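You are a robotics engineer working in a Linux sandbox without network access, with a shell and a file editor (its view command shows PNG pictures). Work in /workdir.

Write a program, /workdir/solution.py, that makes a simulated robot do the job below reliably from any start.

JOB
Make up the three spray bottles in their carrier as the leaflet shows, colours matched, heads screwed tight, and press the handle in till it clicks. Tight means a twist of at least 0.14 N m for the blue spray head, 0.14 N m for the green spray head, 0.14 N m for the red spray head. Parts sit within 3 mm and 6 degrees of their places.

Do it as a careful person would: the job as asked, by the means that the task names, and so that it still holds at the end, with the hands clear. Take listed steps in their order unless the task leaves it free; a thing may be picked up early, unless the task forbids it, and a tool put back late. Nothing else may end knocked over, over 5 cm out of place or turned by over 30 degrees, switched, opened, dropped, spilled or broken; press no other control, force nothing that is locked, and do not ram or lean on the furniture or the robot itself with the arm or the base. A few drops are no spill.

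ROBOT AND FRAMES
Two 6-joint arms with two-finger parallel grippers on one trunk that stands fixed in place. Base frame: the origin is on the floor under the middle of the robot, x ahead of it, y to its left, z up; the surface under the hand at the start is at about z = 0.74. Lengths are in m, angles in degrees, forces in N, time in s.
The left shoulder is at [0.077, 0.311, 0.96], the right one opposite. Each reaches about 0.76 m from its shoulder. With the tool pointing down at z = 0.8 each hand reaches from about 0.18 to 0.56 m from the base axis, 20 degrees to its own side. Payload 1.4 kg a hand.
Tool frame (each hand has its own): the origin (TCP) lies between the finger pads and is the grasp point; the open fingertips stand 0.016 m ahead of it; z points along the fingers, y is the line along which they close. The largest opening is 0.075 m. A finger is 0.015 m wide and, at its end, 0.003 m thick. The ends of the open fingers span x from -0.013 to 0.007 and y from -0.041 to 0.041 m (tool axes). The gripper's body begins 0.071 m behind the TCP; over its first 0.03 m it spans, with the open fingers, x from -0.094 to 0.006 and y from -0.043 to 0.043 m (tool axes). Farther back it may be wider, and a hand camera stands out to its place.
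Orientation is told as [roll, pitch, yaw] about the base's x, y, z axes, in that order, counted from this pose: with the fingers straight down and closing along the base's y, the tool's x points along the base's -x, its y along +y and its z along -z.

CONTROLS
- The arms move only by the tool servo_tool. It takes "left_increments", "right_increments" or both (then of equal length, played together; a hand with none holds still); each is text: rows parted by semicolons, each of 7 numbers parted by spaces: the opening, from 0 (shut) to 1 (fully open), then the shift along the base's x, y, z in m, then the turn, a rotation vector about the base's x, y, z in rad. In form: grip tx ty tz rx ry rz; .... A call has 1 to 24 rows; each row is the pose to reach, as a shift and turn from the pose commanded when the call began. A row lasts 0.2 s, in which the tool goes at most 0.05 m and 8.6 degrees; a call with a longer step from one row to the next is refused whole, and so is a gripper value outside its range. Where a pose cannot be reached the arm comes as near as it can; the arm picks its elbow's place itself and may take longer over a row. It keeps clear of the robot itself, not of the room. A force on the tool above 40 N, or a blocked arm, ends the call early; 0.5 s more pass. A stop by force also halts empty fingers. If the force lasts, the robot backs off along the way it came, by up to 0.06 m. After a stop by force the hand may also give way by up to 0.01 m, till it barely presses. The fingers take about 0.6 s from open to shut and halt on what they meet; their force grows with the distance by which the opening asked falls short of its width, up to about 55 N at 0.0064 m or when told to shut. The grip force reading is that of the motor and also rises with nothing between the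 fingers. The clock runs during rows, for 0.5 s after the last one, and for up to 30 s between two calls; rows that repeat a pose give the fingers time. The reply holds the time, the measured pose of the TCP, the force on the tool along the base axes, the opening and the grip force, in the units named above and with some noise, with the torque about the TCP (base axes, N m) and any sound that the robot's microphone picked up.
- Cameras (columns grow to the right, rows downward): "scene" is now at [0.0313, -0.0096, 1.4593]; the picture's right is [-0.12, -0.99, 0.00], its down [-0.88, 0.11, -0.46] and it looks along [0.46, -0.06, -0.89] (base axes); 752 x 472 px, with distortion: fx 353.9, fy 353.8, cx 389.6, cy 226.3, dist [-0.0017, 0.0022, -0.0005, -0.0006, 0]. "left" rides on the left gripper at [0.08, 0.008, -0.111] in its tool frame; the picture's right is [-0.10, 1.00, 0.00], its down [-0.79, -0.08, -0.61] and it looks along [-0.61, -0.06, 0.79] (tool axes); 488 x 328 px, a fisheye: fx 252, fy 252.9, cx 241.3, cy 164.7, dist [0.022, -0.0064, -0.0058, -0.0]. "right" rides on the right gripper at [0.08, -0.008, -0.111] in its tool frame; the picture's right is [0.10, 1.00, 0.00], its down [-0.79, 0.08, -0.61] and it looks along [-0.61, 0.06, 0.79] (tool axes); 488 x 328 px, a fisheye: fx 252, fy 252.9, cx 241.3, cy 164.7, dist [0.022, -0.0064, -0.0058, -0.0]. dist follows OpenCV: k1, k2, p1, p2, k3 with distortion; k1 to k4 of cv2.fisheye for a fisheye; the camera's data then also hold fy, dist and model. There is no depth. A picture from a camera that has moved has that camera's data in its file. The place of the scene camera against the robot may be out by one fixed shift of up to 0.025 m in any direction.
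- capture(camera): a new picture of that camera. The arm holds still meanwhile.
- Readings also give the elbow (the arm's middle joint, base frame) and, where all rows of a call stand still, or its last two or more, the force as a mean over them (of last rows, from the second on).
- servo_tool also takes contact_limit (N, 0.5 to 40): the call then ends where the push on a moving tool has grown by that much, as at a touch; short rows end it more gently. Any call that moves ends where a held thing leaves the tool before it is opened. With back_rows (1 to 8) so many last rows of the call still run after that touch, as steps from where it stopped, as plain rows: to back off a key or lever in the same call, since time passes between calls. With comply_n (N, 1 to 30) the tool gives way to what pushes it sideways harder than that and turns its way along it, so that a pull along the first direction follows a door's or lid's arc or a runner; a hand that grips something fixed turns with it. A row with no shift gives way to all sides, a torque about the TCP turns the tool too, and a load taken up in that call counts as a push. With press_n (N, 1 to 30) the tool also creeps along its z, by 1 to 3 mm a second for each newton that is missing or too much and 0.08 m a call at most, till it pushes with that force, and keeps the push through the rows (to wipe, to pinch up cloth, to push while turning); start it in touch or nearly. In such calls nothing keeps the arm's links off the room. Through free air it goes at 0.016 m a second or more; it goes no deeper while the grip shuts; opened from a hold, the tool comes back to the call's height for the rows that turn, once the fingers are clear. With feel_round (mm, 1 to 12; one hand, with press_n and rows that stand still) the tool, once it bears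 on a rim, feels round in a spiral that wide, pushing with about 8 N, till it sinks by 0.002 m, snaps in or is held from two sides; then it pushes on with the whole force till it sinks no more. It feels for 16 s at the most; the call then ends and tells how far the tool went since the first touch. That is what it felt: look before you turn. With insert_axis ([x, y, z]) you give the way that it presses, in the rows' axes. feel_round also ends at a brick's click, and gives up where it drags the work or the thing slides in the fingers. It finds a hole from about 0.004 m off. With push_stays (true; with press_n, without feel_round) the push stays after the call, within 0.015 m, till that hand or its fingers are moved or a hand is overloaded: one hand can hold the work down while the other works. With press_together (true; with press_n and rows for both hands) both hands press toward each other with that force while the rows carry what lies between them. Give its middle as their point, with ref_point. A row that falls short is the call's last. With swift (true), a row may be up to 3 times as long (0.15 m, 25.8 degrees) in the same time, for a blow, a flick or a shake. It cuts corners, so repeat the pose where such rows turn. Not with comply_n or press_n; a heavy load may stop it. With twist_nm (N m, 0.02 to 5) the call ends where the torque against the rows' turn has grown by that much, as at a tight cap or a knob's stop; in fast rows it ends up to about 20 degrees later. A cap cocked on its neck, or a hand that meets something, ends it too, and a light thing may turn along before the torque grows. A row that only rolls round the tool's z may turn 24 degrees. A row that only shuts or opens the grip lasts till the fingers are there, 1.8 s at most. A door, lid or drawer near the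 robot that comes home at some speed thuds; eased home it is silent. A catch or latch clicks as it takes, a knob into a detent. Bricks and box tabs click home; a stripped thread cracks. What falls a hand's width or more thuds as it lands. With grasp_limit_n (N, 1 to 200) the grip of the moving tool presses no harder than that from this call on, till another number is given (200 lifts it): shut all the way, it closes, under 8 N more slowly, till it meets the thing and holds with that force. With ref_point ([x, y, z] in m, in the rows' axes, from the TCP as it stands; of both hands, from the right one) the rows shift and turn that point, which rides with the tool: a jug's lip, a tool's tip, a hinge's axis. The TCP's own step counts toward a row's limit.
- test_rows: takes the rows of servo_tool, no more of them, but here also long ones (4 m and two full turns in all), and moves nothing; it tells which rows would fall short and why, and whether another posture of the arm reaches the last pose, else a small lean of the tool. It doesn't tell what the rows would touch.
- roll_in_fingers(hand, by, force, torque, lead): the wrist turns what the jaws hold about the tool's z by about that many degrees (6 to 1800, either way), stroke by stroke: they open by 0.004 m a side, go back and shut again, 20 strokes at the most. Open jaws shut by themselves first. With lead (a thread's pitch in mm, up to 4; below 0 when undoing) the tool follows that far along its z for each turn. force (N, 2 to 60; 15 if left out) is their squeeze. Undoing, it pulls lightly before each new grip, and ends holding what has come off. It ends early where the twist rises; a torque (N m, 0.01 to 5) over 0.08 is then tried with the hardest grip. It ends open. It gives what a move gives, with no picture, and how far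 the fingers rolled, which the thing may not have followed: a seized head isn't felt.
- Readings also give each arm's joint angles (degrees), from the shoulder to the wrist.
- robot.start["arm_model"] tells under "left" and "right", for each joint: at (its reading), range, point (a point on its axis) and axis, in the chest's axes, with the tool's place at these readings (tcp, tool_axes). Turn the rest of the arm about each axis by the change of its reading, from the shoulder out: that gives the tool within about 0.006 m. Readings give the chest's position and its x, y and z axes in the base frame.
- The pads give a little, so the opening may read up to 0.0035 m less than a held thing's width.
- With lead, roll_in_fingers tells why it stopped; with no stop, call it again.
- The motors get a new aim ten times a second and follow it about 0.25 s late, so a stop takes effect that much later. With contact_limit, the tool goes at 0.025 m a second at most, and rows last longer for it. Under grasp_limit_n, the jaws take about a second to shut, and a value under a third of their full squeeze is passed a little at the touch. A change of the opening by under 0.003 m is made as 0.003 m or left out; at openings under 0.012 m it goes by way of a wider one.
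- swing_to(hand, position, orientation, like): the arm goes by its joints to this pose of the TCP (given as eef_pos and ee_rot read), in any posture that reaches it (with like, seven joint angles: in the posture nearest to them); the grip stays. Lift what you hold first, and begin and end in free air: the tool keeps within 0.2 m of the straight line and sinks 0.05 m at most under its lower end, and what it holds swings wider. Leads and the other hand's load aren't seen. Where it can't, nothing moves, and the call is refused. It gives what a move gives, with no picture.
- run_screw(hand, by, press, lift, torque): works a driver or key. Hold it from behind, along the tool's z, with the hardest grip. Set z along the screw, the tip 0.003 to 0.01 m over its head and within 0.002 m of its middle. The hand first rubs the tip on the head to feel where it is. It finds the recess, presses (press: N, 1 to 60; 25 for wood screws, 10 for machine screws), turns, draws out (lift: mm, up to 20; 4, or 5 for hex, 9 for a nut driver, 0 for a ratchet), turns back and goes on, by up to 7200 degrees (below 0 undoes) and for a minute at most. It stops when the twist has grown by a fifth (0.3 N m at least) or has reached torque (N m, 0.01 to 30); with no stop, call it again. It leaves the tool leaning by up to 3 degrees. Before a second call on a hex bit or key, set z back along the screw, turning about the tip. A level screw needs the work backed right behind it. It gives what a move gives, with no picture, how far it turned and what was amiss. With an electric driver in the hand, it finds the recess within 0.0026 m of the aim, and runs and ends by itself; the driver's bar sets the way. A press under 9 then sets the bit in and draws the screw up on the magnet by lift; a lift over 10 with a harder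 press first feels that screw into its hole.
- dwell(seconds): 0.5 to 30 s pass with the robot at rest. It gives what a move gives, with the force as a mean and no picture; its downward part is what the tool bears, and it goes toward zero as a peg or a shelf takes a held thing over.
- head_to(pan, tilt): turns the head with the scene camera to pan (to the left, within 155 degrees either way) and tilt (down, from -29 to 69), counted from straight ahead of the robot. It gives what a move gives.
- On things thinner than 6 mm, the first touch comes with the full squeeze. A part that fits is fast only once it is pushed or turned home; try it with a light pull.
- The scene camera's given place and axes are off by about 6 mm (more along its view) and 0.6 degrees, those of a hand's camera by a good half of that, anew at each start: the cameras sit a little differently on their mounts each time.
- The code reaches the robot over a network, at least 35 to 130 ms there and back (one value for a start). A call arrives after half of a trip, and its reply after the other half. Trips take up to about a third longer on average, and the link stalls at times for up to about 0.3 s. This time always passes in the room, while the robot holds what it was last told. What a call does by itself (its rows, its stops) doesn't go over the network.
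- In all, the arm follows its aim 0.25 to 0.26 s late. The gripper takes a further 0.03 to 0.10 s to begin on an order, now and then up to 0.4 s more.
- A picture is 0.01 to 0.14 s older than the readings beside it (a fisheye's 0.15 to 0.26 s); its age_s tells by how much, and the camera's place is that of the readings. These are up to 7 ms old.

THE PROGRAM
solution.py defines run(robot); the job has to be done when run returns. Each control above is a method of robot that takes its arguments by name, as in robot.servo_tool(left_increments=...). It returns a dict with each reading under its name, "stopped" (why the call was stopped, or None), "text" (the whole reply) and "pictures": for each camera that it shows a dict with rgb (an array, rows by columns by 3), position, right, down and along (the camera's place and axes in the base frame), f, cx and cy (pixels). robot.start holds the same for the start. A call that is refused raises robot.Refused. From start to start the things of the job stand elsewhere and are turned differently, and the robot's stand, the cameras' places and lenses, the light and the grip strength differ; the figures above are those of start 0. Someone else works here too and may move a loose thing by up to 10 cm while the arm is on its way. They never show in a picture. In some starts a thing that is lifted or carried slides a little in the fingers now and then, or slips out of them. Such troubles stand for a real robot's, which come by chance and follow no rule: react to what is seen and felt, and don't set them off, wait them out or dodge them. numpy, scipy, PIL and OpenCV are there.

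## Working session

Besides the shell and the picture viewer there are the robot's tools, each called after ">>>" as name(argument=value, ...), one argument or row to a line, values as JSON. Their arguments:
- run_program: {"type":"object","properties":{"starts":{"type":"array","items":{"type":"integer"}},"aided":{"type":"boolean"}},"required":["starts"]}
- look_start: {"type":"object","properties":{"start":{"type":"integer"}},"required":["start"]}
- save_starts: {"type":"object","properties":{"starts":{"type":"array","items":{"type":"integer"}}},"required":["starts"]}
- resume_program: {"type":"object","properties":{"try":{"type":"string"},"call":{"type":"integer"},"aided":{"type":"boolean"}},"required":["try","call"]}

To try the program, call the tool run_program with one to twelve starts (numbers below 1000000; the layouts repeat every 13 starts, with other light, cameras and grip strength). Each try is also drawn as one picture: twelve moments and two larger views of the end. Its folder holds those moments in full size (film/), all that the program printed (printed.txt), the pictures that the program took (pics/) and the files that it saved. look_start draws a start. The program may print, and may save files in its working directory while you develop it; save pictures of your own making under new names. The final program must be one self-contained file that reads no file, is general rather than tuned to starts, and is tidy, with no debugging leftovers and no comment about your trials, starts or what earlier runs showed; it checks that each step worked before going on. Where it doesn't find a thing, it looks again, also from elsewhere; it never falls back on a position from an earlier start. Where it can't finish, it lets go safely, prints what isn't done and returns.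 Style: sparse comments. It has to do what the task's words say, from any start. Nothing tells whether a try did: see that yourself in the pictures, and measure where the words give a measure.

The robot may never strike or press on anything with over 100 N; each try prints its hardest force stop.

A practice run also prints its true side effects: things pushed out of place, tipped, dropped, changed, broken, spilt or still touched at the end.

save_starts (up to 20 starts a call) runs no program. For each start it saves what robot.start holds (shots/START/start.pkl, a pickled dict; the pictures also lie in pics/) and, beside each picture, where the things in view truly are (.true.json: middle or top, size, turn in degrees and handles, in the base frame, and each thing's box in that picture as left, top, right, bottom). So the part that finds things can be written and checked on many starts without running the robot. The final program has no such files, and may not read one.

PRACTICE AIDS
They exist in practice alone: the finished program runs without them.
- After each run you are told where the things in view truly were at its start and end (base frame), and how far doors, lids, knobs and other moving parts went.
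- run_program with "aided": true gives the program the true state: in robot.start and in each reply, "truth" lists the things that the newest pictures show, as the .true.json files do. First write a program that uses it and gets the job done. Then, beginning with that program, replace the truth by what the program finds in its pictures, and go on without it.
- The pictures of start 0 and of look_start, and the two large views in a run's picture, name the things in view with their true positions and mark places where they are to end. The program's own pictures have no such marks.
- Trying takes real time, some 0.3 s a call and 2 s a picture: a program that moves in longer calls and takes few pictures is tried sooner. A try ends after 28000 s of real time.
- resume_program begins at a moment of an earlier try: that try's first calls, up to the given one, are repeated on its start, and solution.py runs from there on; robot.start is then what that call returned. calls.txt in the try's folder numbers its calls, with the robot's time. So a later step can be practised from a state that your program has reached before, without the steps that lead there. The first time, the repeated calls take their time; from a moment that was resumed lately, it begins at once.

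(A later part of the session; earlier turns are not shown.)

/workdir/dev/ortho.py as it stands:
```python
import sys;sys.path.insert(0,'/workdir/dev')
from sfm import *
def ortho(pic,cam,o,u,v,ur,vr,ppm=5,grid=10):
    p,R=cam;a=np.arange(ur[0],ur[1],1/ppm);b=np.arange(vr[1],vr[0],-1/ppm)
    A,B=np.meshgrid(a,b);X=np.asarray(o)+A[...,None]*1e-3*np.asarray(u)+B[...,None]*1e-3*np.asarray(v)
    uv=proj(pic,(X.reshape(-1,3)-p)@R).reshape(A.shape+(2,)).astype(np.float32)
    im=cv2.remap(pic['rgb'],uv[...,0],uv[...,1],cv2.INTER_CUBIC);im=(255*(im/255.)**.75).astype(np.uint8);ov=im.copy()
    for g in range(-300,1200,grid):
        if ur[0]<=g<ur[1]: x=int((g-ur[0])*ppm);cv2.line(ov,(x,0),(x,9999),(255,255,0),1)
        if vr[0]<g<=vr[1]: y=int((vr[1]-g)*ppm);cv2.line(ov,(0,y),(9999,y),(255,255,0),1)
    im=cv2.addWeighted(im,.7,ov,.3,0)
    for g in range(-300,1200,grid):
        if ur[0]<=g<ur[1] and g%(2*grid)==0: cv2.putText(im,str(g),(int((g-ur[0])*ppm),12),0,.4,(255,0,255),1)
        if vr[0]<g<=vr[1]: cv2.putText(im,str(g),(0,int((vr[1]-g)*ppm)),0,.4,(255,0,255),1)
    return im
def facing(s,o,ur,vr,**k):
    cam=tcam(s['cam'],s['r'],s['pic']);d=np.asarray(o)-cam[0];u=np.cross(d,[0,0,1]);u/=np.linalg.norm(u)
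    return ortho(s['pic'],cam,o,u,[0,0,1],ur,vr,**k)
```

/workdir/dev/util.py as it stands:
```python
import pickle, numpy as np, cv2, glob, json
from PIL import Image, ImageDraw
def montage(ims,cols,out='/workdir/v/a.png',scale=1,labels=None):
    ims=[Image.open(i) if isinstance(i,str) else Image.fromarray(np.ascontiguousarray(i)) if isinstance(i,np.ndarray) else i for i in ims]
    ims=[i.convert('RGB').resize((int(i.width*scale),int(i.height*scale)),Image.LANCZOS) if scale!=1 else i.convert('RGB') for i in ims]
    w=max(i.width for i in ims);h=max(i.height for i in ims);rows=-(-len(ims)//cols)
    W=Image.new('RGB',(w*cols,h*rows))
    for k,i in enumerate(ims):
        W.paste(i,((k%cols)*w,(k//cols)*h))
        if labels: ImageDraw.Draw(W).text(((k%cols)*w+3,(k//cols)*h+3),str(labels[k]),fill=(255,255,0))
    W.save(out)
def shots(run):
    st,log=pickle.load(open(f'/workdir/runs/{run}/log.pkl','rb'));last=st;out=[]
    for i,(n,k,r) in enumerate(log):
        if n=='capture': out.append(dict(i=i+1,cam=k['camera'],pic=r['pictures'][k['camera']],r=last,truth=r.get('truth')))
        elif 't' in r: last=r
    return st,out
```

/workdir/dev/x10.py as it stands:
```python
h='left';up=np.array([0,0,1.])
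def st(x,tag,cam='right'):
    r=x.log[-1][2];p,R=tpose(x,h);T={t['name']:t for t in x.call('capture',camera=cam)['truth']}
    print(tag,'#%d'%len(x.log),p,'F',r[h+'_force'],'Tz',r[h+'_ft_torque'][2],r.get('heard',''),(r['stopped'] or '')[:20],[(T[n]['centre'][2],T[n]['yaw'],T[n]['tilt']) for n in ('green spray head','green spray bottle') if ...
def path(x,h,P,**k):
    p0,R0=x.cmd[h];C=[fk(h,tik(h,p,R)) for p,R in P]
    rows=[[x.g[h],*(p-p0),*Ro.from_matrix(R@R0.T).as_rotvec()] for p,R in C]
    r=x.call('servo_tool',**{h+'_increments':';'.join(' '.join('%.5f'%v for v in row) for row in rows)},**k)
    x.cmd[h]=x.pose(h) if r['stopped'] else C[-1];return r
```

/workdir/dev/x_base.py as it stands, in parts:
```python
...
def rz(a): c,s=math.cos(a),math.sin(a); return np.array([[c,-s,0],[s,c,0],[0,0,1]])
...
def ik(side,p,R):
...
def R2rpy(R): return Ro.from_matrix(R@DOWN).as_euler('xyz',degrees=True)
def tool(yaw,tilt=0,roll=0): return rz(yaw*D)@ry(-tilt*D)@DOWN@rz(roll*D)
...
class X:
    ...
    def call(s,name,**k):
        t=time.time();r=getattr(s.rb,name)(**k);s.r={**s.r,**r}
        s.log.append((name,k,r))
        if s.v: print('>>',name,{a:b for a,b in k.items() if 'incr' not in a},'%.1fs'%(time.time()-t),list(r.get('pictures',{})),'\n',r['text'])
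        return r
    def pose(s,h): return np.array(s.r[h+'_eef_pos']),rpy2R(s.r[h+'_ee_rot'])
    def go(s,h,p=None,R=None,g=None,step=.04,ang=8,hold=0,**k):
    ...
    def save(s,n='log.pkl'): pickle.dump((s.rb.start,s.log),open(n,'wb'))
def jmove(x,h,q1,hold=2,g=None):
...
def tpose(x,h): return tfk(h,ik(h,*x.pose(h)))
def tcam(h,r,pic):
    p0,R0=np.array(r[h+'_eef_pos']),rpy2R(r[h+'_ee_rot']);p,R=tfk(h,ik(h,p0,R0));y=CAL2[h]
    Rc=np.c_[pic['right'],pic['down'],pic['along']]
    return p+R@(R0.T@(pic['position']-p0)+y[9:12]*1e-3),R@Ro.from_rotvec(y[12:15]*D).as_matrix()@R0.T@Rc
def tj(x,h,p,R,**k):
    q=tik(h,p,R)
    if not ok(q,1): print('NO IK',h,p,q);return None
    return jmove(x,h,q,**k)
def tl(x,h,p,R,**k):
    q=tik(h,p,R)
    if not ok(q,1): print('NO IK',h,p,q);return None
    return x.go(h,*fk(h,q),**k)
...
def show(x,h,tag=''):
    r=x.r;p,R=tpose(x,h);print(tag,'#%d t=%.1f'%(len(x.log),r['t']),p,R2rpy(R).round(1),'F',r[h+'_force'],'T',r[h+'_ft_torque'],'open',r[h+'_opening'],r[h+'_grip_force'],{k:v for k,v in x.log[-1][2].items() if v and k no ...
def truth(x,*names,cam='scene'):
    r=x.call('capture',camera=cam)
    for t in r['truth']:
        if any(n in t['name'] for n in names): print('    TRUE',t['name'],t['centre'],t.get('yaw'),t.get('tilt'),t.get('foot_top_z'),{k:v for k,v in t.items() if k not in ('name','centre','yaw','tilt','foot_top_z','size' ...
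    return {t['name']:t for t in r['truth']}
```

```bash
cd /workdir; head -24 runs/016_start2/printed.txt | cut -c1-150
```

```text
start #2 [0.3554 0.0569 0.9246] F [0.8, 0.4, 2.6] Tz 0.0   [(0.906, 52.0, 2), (0.821, -133.0, 2)] [0.394, 0.008] -88.0
F=3 yaw 44.1 #4 [0.3552 0.0576 0.9244] F [-0.9, 1.2, 2.4] Tz 0.02   [(0.906, 45.0, 2), (0.821, -140.0, 2)] [0.394, 0.008] -88.0
F=3 yaw 36.1 #6 [0.3557 0.0578 0.9239] F [-1.1, -0.4, 5.0] Tz 0.02   [(0.906, 37.0, 2), (0.821, -148.0, 2)] [0.394, 0.008] -88.0
F=3 yaw 28.1 #8 [0.356  0.0593 0.9239] F [-0.6, 0.3, 3.1] Tz 0.04   [(0.906, 29.0, 2), (0.821, -156.0, 2)] [0.394, 0.008] -88.0
F=6 yaw 20.4 #10 [0.3567 0.059  0.9233] F [1.2, -0.8, 8.5] Tz 0.05   [(0.906, 22.0, 2), (0.821, -162.0, 2)] [0.394, 0.008] -88.0
F=6 yaw 12.6 #12 [0.3571 0.0588 0.9229] F [-0.1, 1.1, 7.2] Tz 0.11   [(0.906, 14.0, 1), (0.821, -168.0, 1)] [0.394, 0.008] -88.0
F=6 yaw 4.6 #14 [0.3577 0.0586 0.9227] F [-0.1, 1.1, 6.4] Tz 0.09   [(0.906, 6.0, 1), (0.821, -175.0, 1)] [0.394, 0.008] -88.0
F=10 yaw -3.4 #16 [0.3577 0.0577 0.9219] F [0.9, 0.7, 9.3] Tz 0.07   [(0.905, -1.0, 0), (0.82, 180.0, 0)] [0.394, 0.008] -88.0
F=10 yaw -11.2 #18 [0.3579 0.0581 0.9218] F [-0.6, 0.8, 10.3] Tz 0.11   [(0.905, -9.0, 0), (0.82, 174.0, 0)] [0.394, 0.008] -88.0
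F=10 yaw -19.4 #20 [0.3578 0.0586 0.9216] F [0.5, 0.4, 11.3] Tz 0.09   [(0.905, -17.0, 0), (0.82, 167.0, 0)] [0.394, 0.008] -88.0
F=15 yaw -27.2 #22 [0.3575 0.0592 0.9211] F [0.2, 0.2, 14.6] Tz 0.12   [(0.905, -25.0, 0), (0.82, 164.0, 0)] [0.394, 0.008] -88.0
F=15 yaw -35.1 #24 [0.358 0.059 0.921] F [1.2, -0.3, 16.4] Tz 0.11   [(0.905, -32.0, 0), (0.82, 158.0, 0)] [0.394, 0.008] -88.0
F=15 yaw -43.3 #26 [0.3586 0.0593 0.921 ] F [-0.6, -0.1, 14.7] Tz 0.11   [(0.905, -41.0, 0), (0.82, 149.0, 0)] [0.394, 0.008] -88.0
F=20 yaw -51.1 #28 [0.3588 0.0595 0.9201] F [0.1, 0.7, 18.5] Tz 0.11   [(0.905, -48.0, 0), (0.82, 142.0, 0)] [0.394, 0.008] -88.0
F=20 yaw -58.9 #30 [0.3591 0.0597 0.9197] F [1.2, -0.5, 19.7] Tz 0.18   [(0.905, -55.0, 0), (0.82, 135.0, 0)] [0.394, 0.008] -88.0
F=20 yaw -67.0 #32 [0.3598 0.0606 0.9199] F [0.3, -1.0, 18.7] Tz 0.23   [(0.905, -63.0, 0), (0.82, 127.0, 0)] [0.394, 0.008] -88.0
F=25 yaw -74.7 #34 [0.3594 0.0618 0.9177] F [0.7, -0.5, 24.5] Tz 0.21   [(0.905, -70.0, 0), (0.82, 120.0, 0)] [0.394, 0.008] -88.0
F=25 yaw -82.7 #36 [0.3597 0.0622 0.9172] F [0.0, -1.8, 24.7] Tz 0.21   [(0.905, -78.0, 0), (0.82, 112.0, 0)] [0.394, 0.008] -88.0
F=25 yaw -90.7 #38 [0.361  0.0621 0.9174] F [-0.1, -0.8, 23.5] Tz 0.27   [(0.905, -86.0, 0), (0.82, 104.0, 0)] [0.394, 0.008] -88.0
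F=30 yaw -98.0 #40 [0.3616 0.0634 0.9139] F [0.5, -3.1, 28.4] Tz 0.37   [(0.905, -92.0, 1), (0.82, 98.0, 0)] [0.394, 0.008] -88.0
F=30 yaw -106.2 #42 [0.3629 0.0631 0.9095] F [-0.8, -2.2, 29.0] Tz 0.32   [(0.905, -99.0, 0), (0.82, 91.0, 0)] [0.394, 0.008] -88.0
F=30 yaw -114.1 #44 [0.3643 0.0641 0.9071] F [-0.4, -1.4, 30.4] Tz 0.32   [(0.905, -107.0, 0), (0.82, 83.0, 0)] [0.394, 0.008] -88.0
t: 233.0
left_eef_pos: [0.3611, 0.06, 0.9118]
```

```bash
cd /workdir
python - <<'E'
import json,glob,numpy as np
for i in range(13):
    T={}
    for f in glob.glob(f'shots/{i}/pics/*.true.json'):
        for t in json.load(open(f))['things']: T[(t['name'],tuple(t['centre']))]=t
    L=np.array([.06,.3]);R=np.array([.06,-.3])
    d=lambda c:'%.2f/%.2f'%(np.linalg.norm(np.array(c[:2])-L),np.linalg.norm(np.array(c[:2])-R))
    out=[]
    for (n,c),t in sorted(T.items()):
        if 'carrier' in n:
            out.append('C(%.2f,%.2f) '%c[:2]+' '.join(k+d(np.array(c[:2])+.058*np.array([np.cos(np.radians(t['yaw']+a)),np.sin(np.radians(t['yaw']+a))])) for k,a in (('r',-30),('g',-150),('b',90))))
    for key in ('spray bottle','ring','dip tube','head','carrying'):
        out.append(key[-6:]+': '+' '.join(n[0]+d(c)+('(t%d y%d)'%(t['tilt'],t['yaw']) if t['tilt']>5 else '') for (n,c),t in sorted(T.items()) if key in n and 'leaf' not in n))
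    print(i,'\n   '.join(out))
E
python -c "
import sys;sys.path.insert(0,'dev')
from util import *
st,S=shots('005_start2');print([(s['i'],s['cam']) for s in S])"
```

```text
0 C(0.36,-0.07) r0.53/0.40 g0.47/0.32 b0.43/0.41
   bottle: b0.38/0.65 g0.40/0.74 r0.42/0.56
   ring: b0.33/0.71(t22 y-22) g0.57/0.78 r0.28/0.56
   p tube: d0.49/0.63 d0.47/0.67 d0.46/0.72
   head: b0.85/0.34(t98 y170) g0.54/0.55(t98 y120) r0.84/0.40(t94 y-98)
   rrying: c0.74/0.46
1 C(0.41,-0.01) r0.53/0.49 g0.47/0.40 b0.43/0.48
   bottle: b0.35/0.63 g0.45/0.79 r0.44/0.60
   ring: b0.30/0.73(t23 y149) g0.29/0.55 r0.32/0.68
   p tube: d0.54/0.69 d0.53/0.74 d0.52/0.78
   head: b0.79/0.37(t96 y-91) g0.63/0.43(t97 y49) r0.80/0.45(t98 y-111)
   rrying: c0.75/0.52
2 C(0.39,0.01) r0.46/0.40 g0.39/0.47 b0.49/0.50
   bottle: b0.30/0.77 g0.56/0.85 r0.40/0.60
   ring: b0.27/0.67 g0.29/0.61 r0.43/0.83(t19 y-109)
   p tube: d0.47/0.79 d0.47/0.70 d0.47/0.74
   head: b0.68/0.36(t109 y86) g0.55/0.34 r0.73/0.30(t105 y-45)
   rrying: c0.68/0.48
3 C(0.44,0.00) r0.47/0.54 g0.54/0.49 b0.44/0.44
   bottle: b0.35/0.64 g0.36/0.83(t91 y-3) r0.41/0.85(t91 y177)
   ring: b0.26/0.67 g0.54/0.79 r0.27/0.60
   p tube: d0.48/0.67 d0.47/0.71 d0.46/0.76
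   head: b0.79/0.36(t91 y-118) g0.62/0.35(t88 y-47) r0.80/0.47(t98 y95)
   rrying: c0.70/0.46
4 C(0.56,-0.03) r0.64/0.56 g0.54/0.53 b0.61/0.62
   bottle: b0.35/0.55 g0.26/0.63 r0.45/0.58
   ring: b0.21/0.49 g0.45/0.47 r0.37/0.42
   p tube: d0.36/0.68 d0.41/0.66 d0.46/0.66
   head: b0.74/0.68(t98 y-136) g0.73/0.55(t99 y-129) r0.85/0.61(t98 y-83)
   rrying: c0.83/0.75
5 C(0.42,-0.11) r0.57/0.36 g0.49/0.41 b0.59/0.46
   bottle: b0.57/0.76 g0.31/0.49 r0.43/0.55
   ring: b0.23/0.61 g0.35/0.42 r0.41/0.34
   p tube: d0.52/0.61 d0.50/0.65 d0.48/0.69
   head: b0.86/0.45(t98 y28) g0.69/0.37(t109 y64) r0.74/0.30(t104 y-132)
   rrying: c0.78/0.47
6 C(0.40,-0.12) r0.49/0.38 g0.58/0.44 b0.57/0.34
   bottle: b0.43/0.56 g0.39/0.75(t90 y-3) r0.66/0.56
   ring: b0.30/0.58 g0.40/0.47 r0.34/0.51
   p tube: d0.57/0.62 d0.54/0.66 d0.53/0.70
   head: b0.87/0.40(t109 y-17) g0.89/0.46(t98 y-102) r0.73/0.34(t102 y150)
   rrying: c0.82/0.50
7 C(0.47,-0.20) r0.62/0.46 g0.70/0.44 b0.61/0.36
   bottle: b0.45/0.42 g0.30/0.63(t90 y-177) r0.27/0.51
   ring: b0.46/0.63 g0.59/0.26 r0.34/0.39
   p tube: d0.57/0.54 d0.54/0.57 d0.51/0.60
   head: b0.73/0.26(t98 y-145) g0.76/0.34(t100 y83) r0.88/0.40(t102 y90)
   rrying: c0.88/0.48
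8 C(0.46,-0.16) r0.63/0.38 g0.55/0.42 b0.65/0.48
   bottle: b0.47/0.57 g0.45/0.64 r0.49/0.50
   ring: b0.34/0.58 g0.46/0.35 r0.34/0.47
   p tube: d0.58/0.61 d0.55/0.64 d0.53/0.68
   head: b0.92/0.40(t108 y-34) g0.72/0.32(t86 y106) r0.92/0.50(t98 y13)
   rrying: c0.85/0.51
9 C(0.55,-0.03) r0.63/0.54 g0.54/0.51 b0.60/0.61
   bottle: b0.32/0.72 g0.24/0.58 r0.36/0.53
   ring: b0.27/0.48 g0.43/0.46 r0.43/0.53
   p tube: d0.35/0.66 d0.40/0.65 d0.45/0.64
   head: g0.74/0.52(t98 y117) r0.84/0.63
   rrying: c0.83/0.74
10 C(0.43,-0.15) r0.64/0.43 g0.56/0.34 b0.55/0.44
   bottle: b0.55/0.72 g0.39/0.59 r0.47/0.50
   ring: b0.56/0.67 g0.38/0.34 r0.41/0.44
   p tube: d0.53/0.55 d0.50/0.59 d0.48/0.63
   head: b0.89/0.41(t98 y-104) g0.89/0.47(t98 y-172) r0.77/0.35(t86 y-89)
   rrying: c0.81/0.44
11 C(0.46,-0.06) r0.55/0.42 g0.48/0.47 b0.58/0.52
   bottle: b0.35/0.60 g0.42/0.69 r0.44/0.57
   ring: b0.27/0.64 g0.39/0.49
   p tube: d0.54/0.67 d0.52/0.71 d0.51/0.75
   head: b0.86/0.47(t98 y140) g0.64/0.41(t97 y71) r0.70/0.28(t93 y24)
   rrying: c0.77/0.51
12 C(0.51,-0.11) r0.63/0.45 g0.56/0.49 b0.65/0.54
   bottle: b0.47/0.63 g0.44/0.70 r0.48/0.54
   ring: b0.37/0.65 g0.51/0.36 r0.52/0.79(t16 y39)
   p tube: d0.60/0.68 d0.58/0.71 d0.57/0.75
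   head: b0.81/0.36(t98 y-124) g0.70/0.32(t98 y93) r0.73/0.44(t105 y58)
   rrying: c0.84/0.56
[(3, 'left'), (5, 'left'), (7, 'left'), (9, 'left'), (11, 'left'), (13, 'left'), (15, 'left'), (17, 'left'), (19, 'left'), (21, 'left'), (23, 'right'), (25, 'right'), (27, 'right'), (29, 'right'), (31, 'right'), (33, 'right'), (35, 'right'), (37, 'right'), (39, 'right'), (41, 'right'), (43, 'right'), (45, 'right'), (47, 'right'), (49, 'right'), (51, 'right'), (53, 'right'), (55, 'right'), (58, 'left'), (59, 'scene'), (61, 'left'), (62, 'scene'), (64, 'left'), (65, 'scene'), (67, 'left'), (68, 'scene'), (71, 'left'), (72, 'scene'), (74, 'left'), (75, 'scene'), (77, 'left'), (78, 'scene'), (81, 'left'), (82, 'scene'), (85, 'left'), (86, 'scene'), (88, 'left'), (89, 'scene'), (91, 'left'), (92, 'scene'), (94, 'left'), (95, 'scene'), (98, 'left'), (99, 'scene'), (101, 'left'), (102, 'scene'), (104, 'left'), (105, 'scene'), (108, 'left'), (109, 'scene')]
```

```bash
cd /workdir; python -c "
import sys;sys.path.insert(0,'dev')
from util import *
st,S=shots('005_start2');S=[s for s in S if s['cam']=='right']
montage([s['pic']['rgb'][::-1,::-1] for s in S[:12]],3,'v/a.png',labels=[s['i'] for s in S],scale=1.2)"; sed -n 1,30p dev/sfm.py
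```

```text
import sys;sys.path.insert(0,'/workdir/dev')
from util import *
from x_base import *
import scipy.sparse as sp, scipy.sparse.linalg as spl
def unproj(pic,uv):
    uv=np.asarray(uv,float).reshape(-1,2)
    x=(uv-[pic['cx'],pic['cy']])/[pic['f'],pic['fy']];k=pic['dist']
    if pic['model']=='fisheye':
        rd=np.linalg.norm(x,axis=1)+1e-12;th=rd.copy()
        for _ in range(8):
            t2=th*th;th=rd/(1+t2*(k[0]+t2*(k[1]+t2*(k[2]+t2*k[3]))))
        return np.c_[x*(np.sin(th)/rd)[:,None],np.cos(th)]
    y=cv2.undistortPoints(x.reshape(-1,1,2),np.eye(3),np.array(k)).reshape(-1,2);y=np.c_[y,np.ones(len(y))]
    return y/np.linalg.norm(y,axis=1)[:,None]
def proj(pic,X):
    X=np.asarray(X,float).reshape(-1,3);k=pic['dist']
    if pic['model']=='fisheye':
        r=np.hypot(X[:,0],X[:,1])+1e-12;th=np.arctan2(r,X[:,2]);t2=th*th
        x=X[:,:2]*(th*(1+t2*(k[0]+t2*(k[1]+t2*(k[2]+t2*k[3]))))/r)[:,None]
    else:
        a,b=X[:,0]/X[:,2],X[:,1]/X[:,2];r2=a*a+b*b;g=1+r2*(k[0]+r2*(k[1]+r2*k[4]))
        x=np.c_[a*g+2*k[2]*a*b+k[3]*(r2+2*a*a),b*g+k[2]*(r2+2*b*b)+2*k[3]*a*b]
    return x*[pic['f'],pic['fy']]+[pic['cx'],pic['cy']]
def campose(pic):
    R=np.c_[pic['right'],pic['down'],pic['along']];u,_,v=np.linalg.svd(R);return np.array(pic['position'],float),u@v
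def skew(v):
    S=np.zeros(v.shape[:-1]+(3,3));S[...,0,1]=-v[...,2];S[...,0,2]=v[...,1];S[...,1,0]=v[...,2];S[...,1,2]=-v[...,0];S[...,2,0]=-v[...,1];S[...,2,1]=v[...,0];return S
def main(run):
    st,S=shots(run)
    S=[s for s in S if s['r'][('left' if s['cam']=='scene' else s['cam'])+'_opening']>.07]
```

View /workdir/v/a.png

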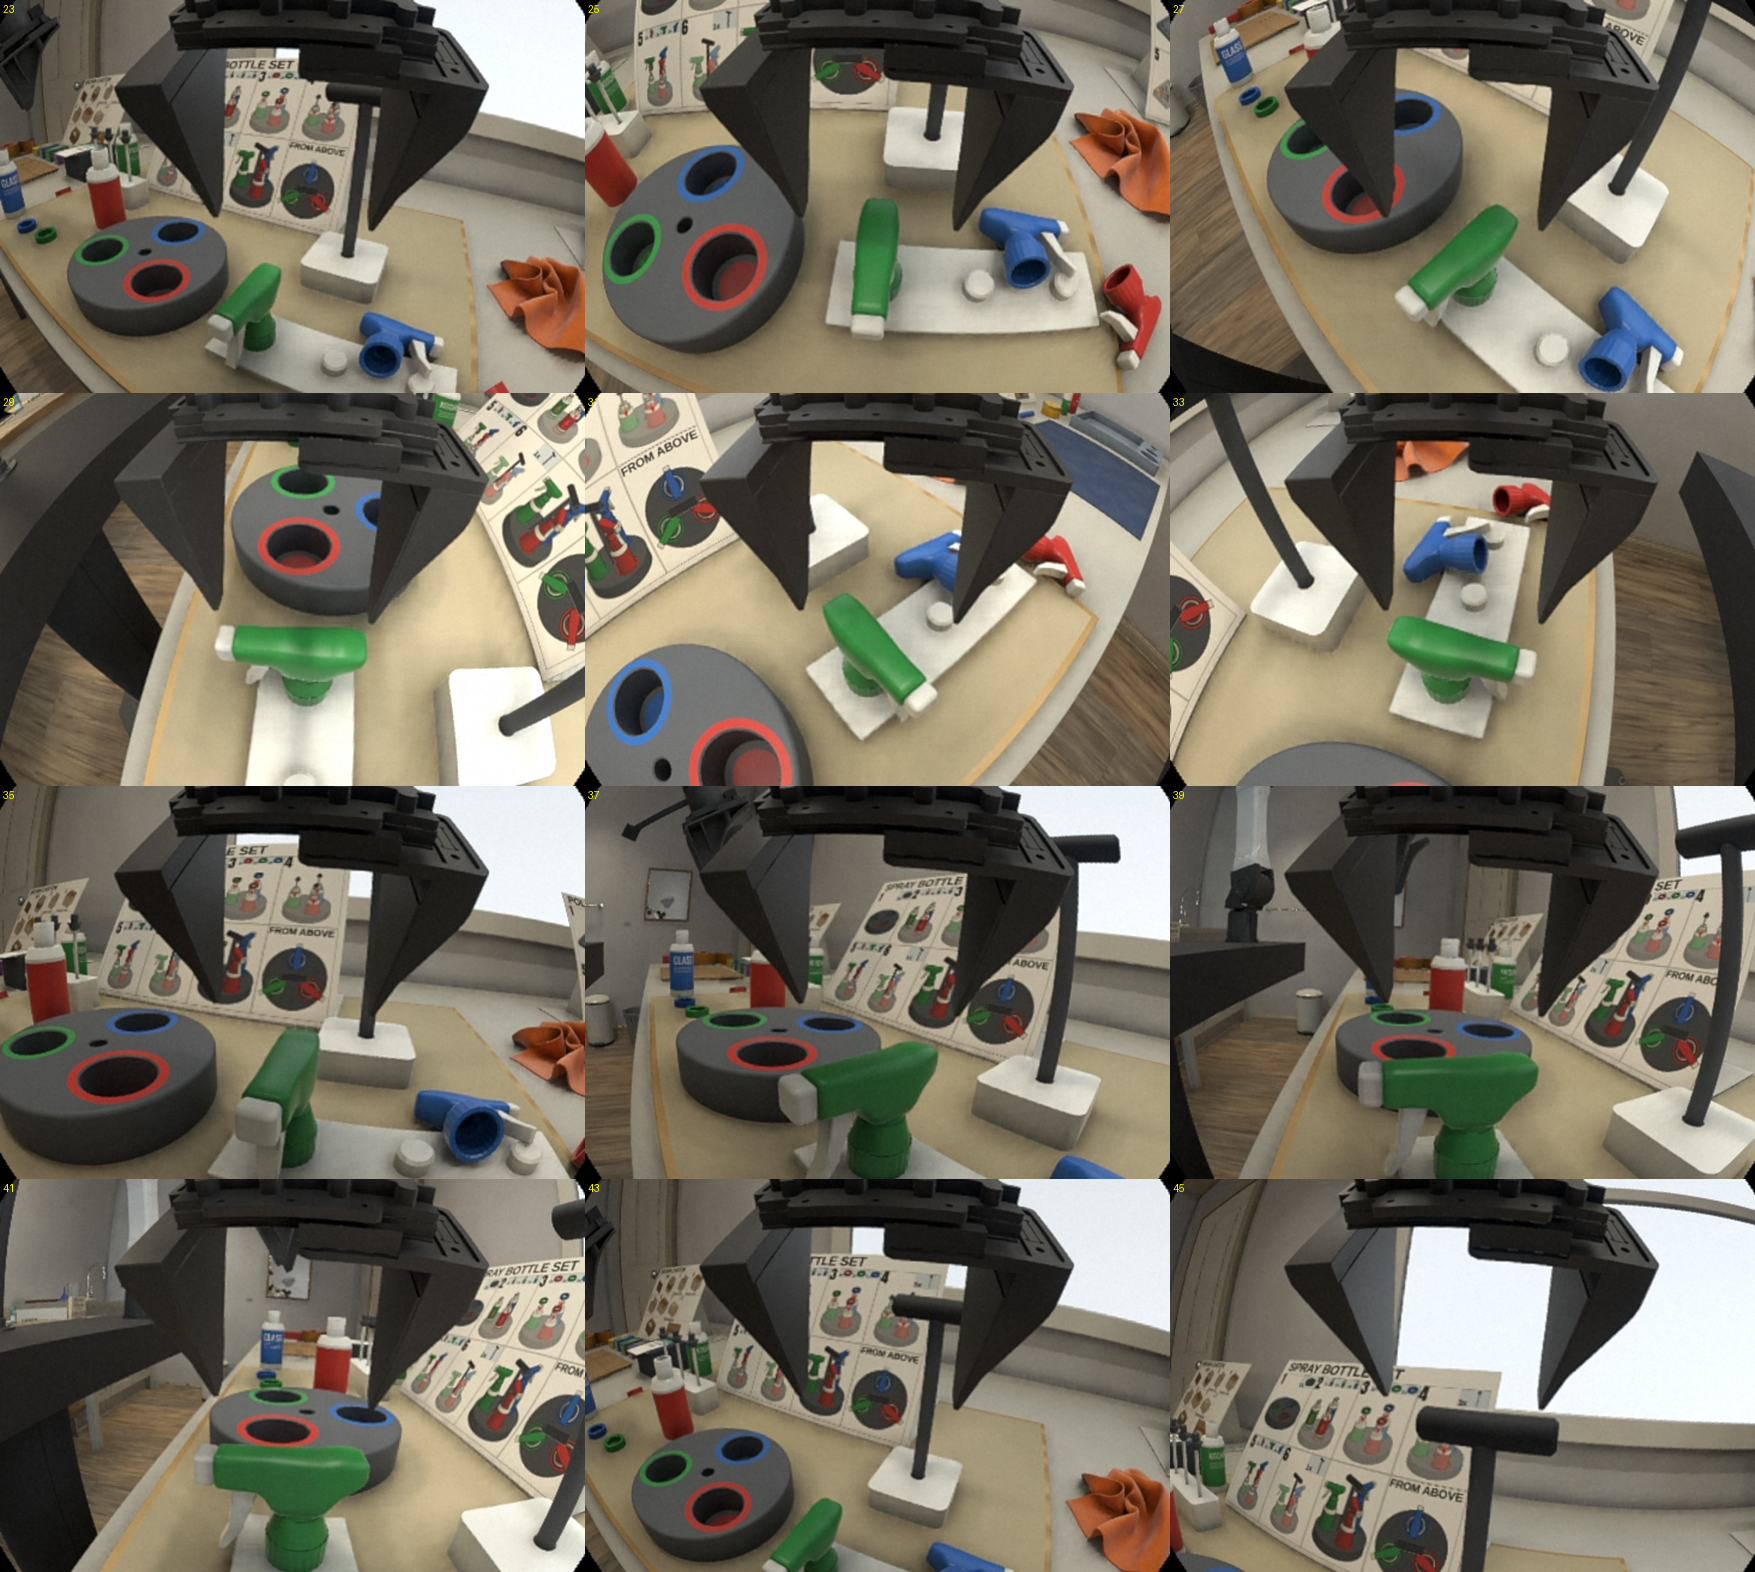

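```bash
cd /workdir; python -c "
import sys;sys.path.insert(0,'dev')
from ortho import *
st,S=shots('005_start2');S={s['i']:s for s in S}
o=np.array([.379,-.152,.757]);ims=[]
for i in (39,41):
  s=S[i];ims.append(ortho(s['pic'],tcam('right',s['r'],s['pic']),o,[-1,0,0],[0,0,1],(-50,70),(-10,85),ppm=7))
for i in (25,29):
  s=S[i];ims.append(ortho(s['pic'],tcam('right',s['r'],s['pic']),o+[0,0,.058],[-1,0,0],[0,1,0],(-50,70),(-45,45),ppm=7))
montage(ims,2)
print([t for t in S[39]['truth'] if 'head' in t['name']])"
```

```text
Traceback (most recent call last):
  File "<string>", line 11, in <module>
    print([t for t in S[39]['truth'] if 'head' in t['name']])
                      ~~~~~^^^^^^^^^
TypeError: 'NoneType' object is not iterable
```

View /workdir/v/a.png

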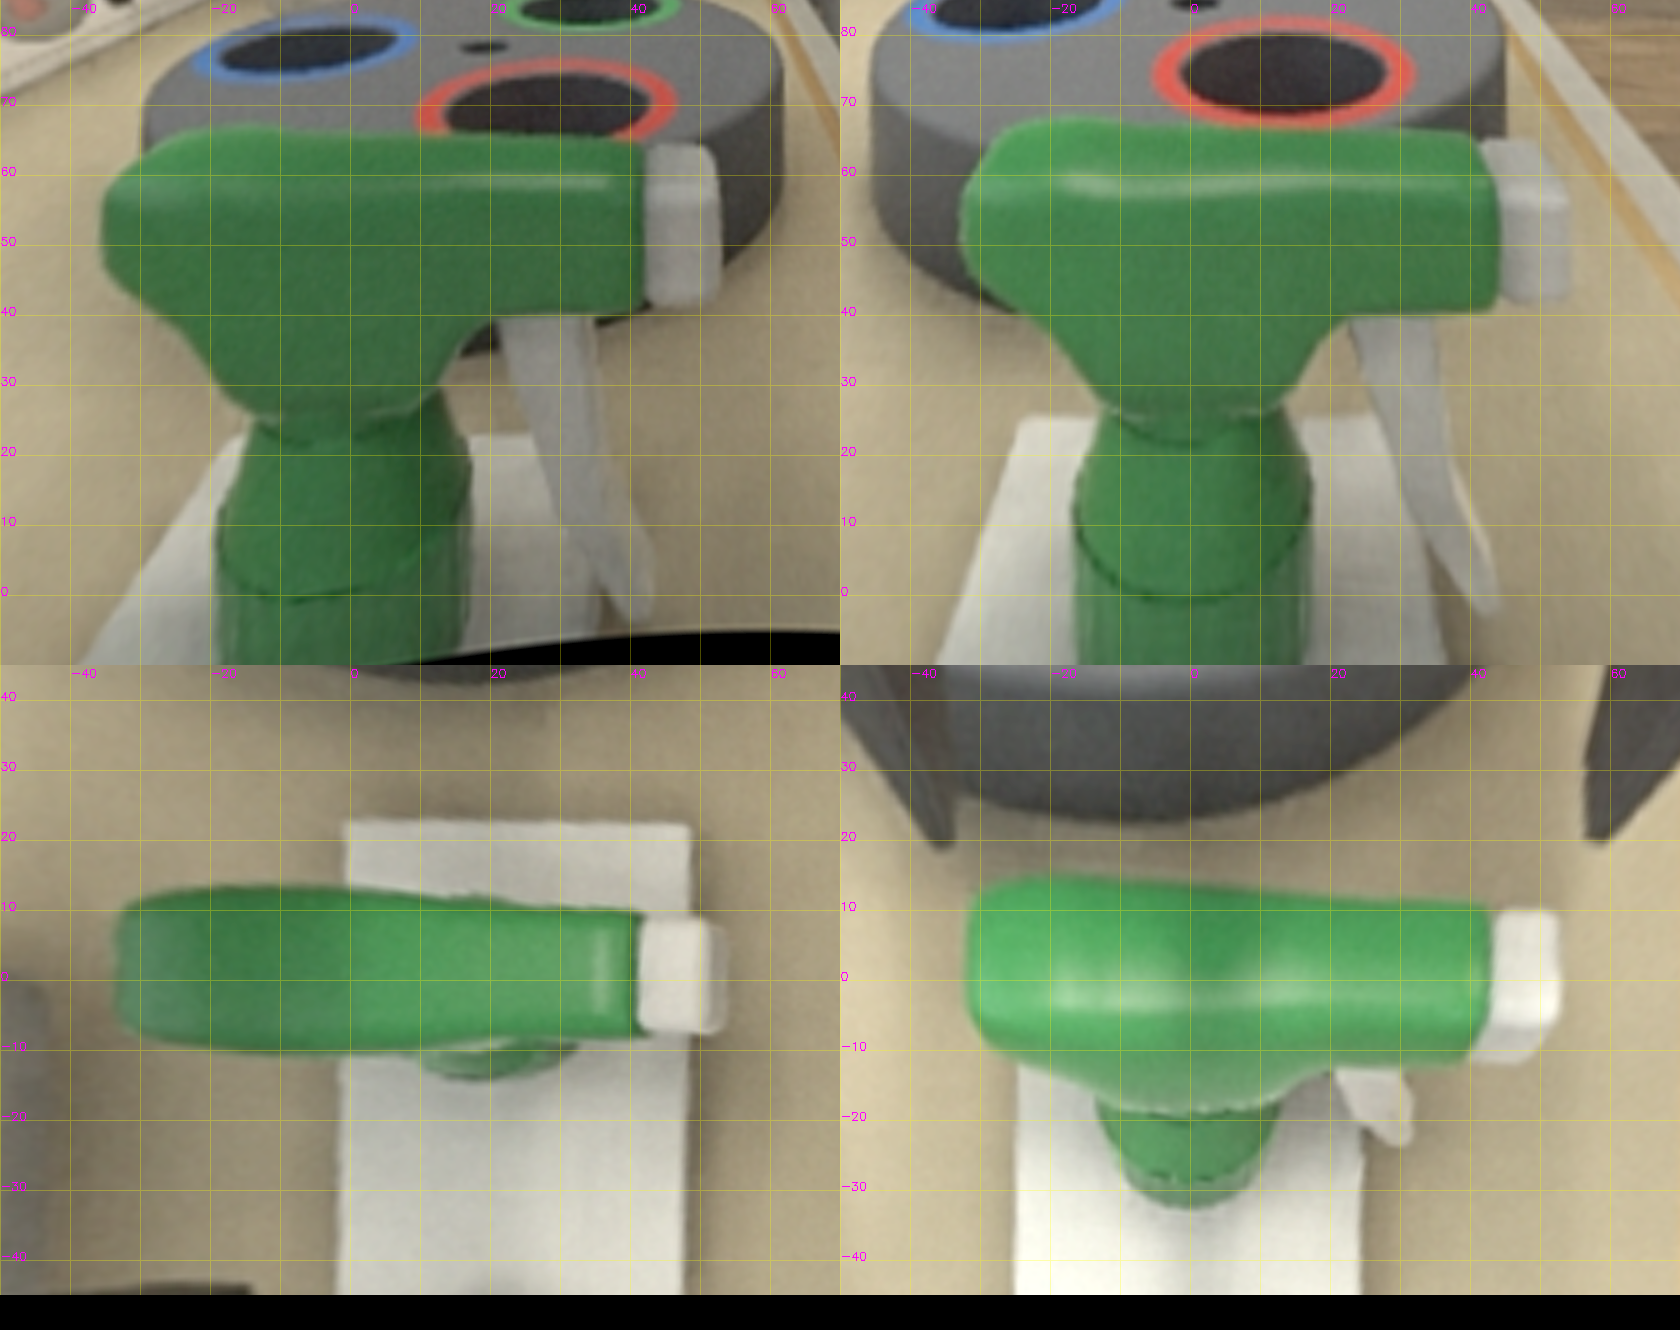

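```bash
cd /workdir; cat > dev/x13.py <<'E'
def run(robot):
    x=X(robot);H=np.array([.36,0,1.08])
    x.call('head_to',pan=0,tilt=50)
    RP=tool(45,90,90);print(ik('right',H,RP));zh=np.array([-.707,.707,0])
    RR=tool(-45,55,0);print(ik('left',H+zh*.045,RR))
    x.go('right',g=.45);x.go('left',g=.55)
    jmove(x,'right',ik('right',H,RP));jmove(x,'left',ik('left',H+zh*.14,RR))
    for roll in (90,-90):
        RP=tool(45,90,roll);jmove(x,'right',ik('right',H,RP))
        rows=';'.join('.55 %.4f %.4f 0 0 0 0'%tuple(-zh[:2]*d) for d in np.arange(.05,.141,.01))
        print(roll,x.call('test_rows',left_increments=rows)['text'])
        for d in (.07,.055,.045):
            r=x.go('left',H+zh*d,RR,step=.015,hold=2,contact_limit=6);print(d,r['left_eef_pos'],r['stopped'],[(k,r[k]) for k in r if 'reach' in k or 'clear' in k or 'self' in k])
        for c in ('scene','left','right'): x.call('capture',camera=c)
        x.go('left',H+zh*.14,RR)
    x.save()
E
cat dev/x_base.py dev/x13.py > solution.py
```

```text
(no output)
```

>>> run_program(
  starts=[2],
  aided=true,
)

```text
start 2: the program ran to its end; ended at 35 s after 25 calls; force stops 0; side effects: none; picture: runs/017_start2/film.png
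truly, at the start (base frame, m): bottle carrier middle [0.394, 0.008, 0.769], turned -88.0 degrees; blue spray bottle middle [0.336, 0.415, 0.815], turned 97.0 degrees; blue neck ring middle [0.333, 0.314, 0.754], turned -27.0 degrees; dip tube middle [0.527, 0.339, 0.823], turned -90.0 degrees; green spray bottle middle [0.613, 0.348, 0.815], turned 100.0 degrees; green neck ring middle [0.346, 0.241, 0.754], turned 35.0 degrees; dip tube middle [0.528, 0.279, 0.822], turned -90.0 degrees; red spray bottle middle [0.439, 0.161, 0.815], turned -44.0 degrees; red neck ring middle [0.466, 0.429, 0.752], turned -109.0 degrees; dip tube middle [0.528, 0.219, 0.822], turned -90.0 degrees; blue spray head middle [0.416, -0.274, 0.768], turned 86.0 degrees; green spray head middle [0.37, -0.152, 0.791], turned 0.0 degrees; red spray head middle [0.353, -0.373, 0.761], turned -45.0 degrees; carrying handle middle [0.526, -0.191, 0.864], turned -90.0 degrees; drying rack middle [0.381, -0.227, 0.759], turned -90.0 degrees; brown carton right bottom flap middle [0.334, 0.72, 0.744], turned to -0.0 degrees (shut 90.0, open 0.0)
truly, at the end (base frame, m): bottle carrier middle [0.394, 0.008, 0.769], turned -88.0 degrees; blue spray bottle middle [0.336, 0.415, 0.815], turned 97.0 degrees; blue neck ring middle [0.333, 0.314, 0.754], turned -27.0 degrees; dip tube middle [0.527, 0.339, 0.823], turned -90.0 degrees; green spray bottle middle [0.613, 0.348, 0.815], turned 100.0 degrees; green neck ring middle [0.346, 0.241, 0.754], turned 35.0 degrees; dip tube middle [0.528, 0.279, 0.822], turned -90.0 degrees; red spray bottle middle [0.439, 0.161, 0.815], turned -44.0 degrees; red neck ring middle [0.466, 0.429, 0.752], turned -109.0 degrees; dip tube middle [0.528, 0.219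, 0.822], turned -90.0 degrees; blue spray head middle [0.416, -0.274, 0.768], turned 86.0 degrees; green spray head middle [0.37, -0.152, 0.791], turned 0.0 degrees; red spray head middle [0.353, -0.373, 0.761], turned -45.0 degrees; carrying handle middle [0.526, -0.191, 0.864], turned -90.0 degrees; beige work board middle [0.529, 0.029, 0.744], turned -90.0 degrees; drying rack middle [0.381, -0.227, 0.759], turned -90.0 degrees
truly, parts that move: brown carton right bottom flap turns from 90 (shut) to 0 (open) degrees: -0 at the start, -0 to -0 on the way, -0 at the end; brown carton back bottom flap turns from 90 (shut) to 0 (open) degrees: 0 at the start, 0 to 0 on the way, 0 at the end
[ 35.3204  -9.0814 146.7436 -47.6622  80.3204  90.    ]
[ 45.     -13.5412 108.8184  29.7228  90.       0.    ]
90 every row is in reach
0.07 [0.3097, 0.05, 1.0779] None []
0.055 [0.3206, 0.0398, 1.078] None []
0.045 [0.3267, 0.032, 1.0779] None []
-90 every row is in reach
0.07 [0.3105, 0.0515, 1.0794] None []
0.055 [0.321, 0.0401, 1.0794] None []
0.045 [0.3273, 0.0335, 1.0789] None []
```

```bash
cd /workdir; python -c "
import sys;sys.path.insert(0,'dev')
from util import *
st,S=shots('017_start2')
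montage([s['pic']['rgb'][::-1,::-1] if s['cam']!='scene' else s['pic']['rgb'][60:388,130:618] for s in S],3,'v/a.png',labels=[s['cam'] for s in S])"
```

```text
(no output)
```

View /workdir/v/a.png

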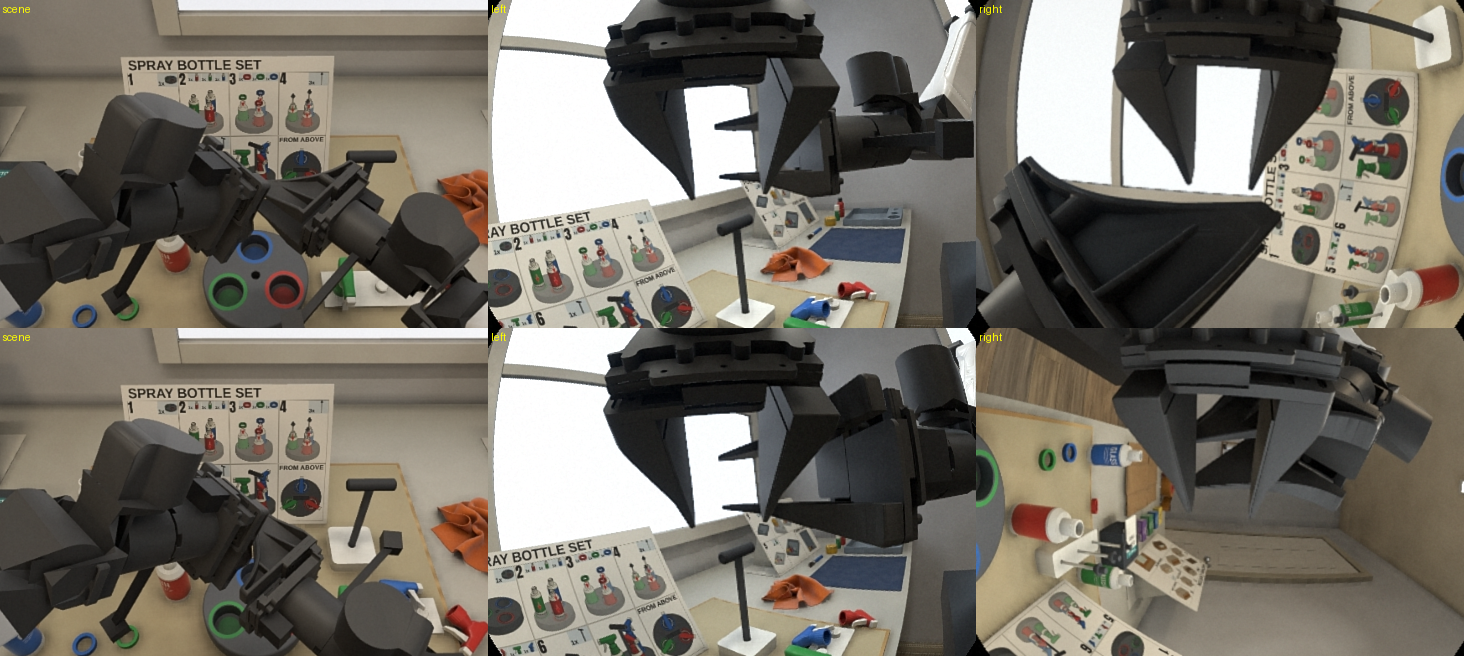

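```bash
cd /workdir
cat > dev/x14.py <<'E'
def run(robot):
    x=X(robot);w=np.array([.3615,.0585,.926])
    tl(x,h,w,tool(-2,0),ang=5);x.go(h,g=.6,hold=2);T=st(x,'free');w[:2]=T['green spray bottle']['centre'][:2]
    tl(x,h,w+up*.04,tool(-2,0));y=T['green spray head']['yaw'];R=tool(y,45);tl(x,h,w+up*.04,R);tl(x,h,w-up*.003,R,hold=2);x.go(h,g=0,hold=4,grasp_limit_n=200);st(x,'grip')
    for k in range(6):
        p0,R0=x.cmd[h]
        r=x.go(h,None,rz(-10*D*(k>0))@R0,ang=3,hold=4 if k else 12,press_n=22,insert_axis=[0,0,-1],push_stays=True);st(x,'%s %s'%(R2rpy(x.pose(h)[1]).round(1),r[h+'_ft_torque']))
        if r['stopped']: print(r['text'])
    x.cmd[h]=x.pose(h);r=x.go(h,x.cmd[h][0]+up*.002,hold=2);st(x,'eased');x.go(h,g=.6,hold=3);st(x,'open')
    p,R=tpose(x,h);tl(x,h,p+up*.06,R);st(x,'up');tj(x,h,np.array([.27,.25,.99]),tool(-55,25),g=1)
    g='right';b=np.array([.526,-.191,.975]);R=tool(0,50)
    tj(x,g,b+[-.03,0,.06],R,g=.6);tl(x,g,b-up*.013,R,hold=3);x.go(g,g=0,hold=4);show(x,g,'gripped');x.call('capture',camera=g)
    tl(x,g,b+up*.04,R,step=.01);show(x,g,'lifted');c=np.array([.394,.008,.789]);tl(x,g,b+up*.09,R)
    R=tool(2,50);p=c+up*(.221-.013+.015);tj(x,g,p+[.07,-.07,.04],R);tl(x,g,p+up*.04,R)
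    for i in range(4):
        tl(x,g,p,R,hold=3);t=truth(x,'carrying')['carrying handle'];e=c-t['centre'];e[2]=0
        if np.linalg.norm(e)<.0009: break
        p=p+e*.8
    x.call('capture',camera=g)
    for k in range(12):
        r=x.go(g,x.cmd[g][0]-up*.008,step=.004,hold=2);show(x,g,'down');truth(x,'carrying')
        if r['stopped'] or r[g+'_force'][2]>30: break
    x.save()
E
cat dev/x_base.py dev/x10.py dev/x14.py > solution.py
```

```text
(no output)
```

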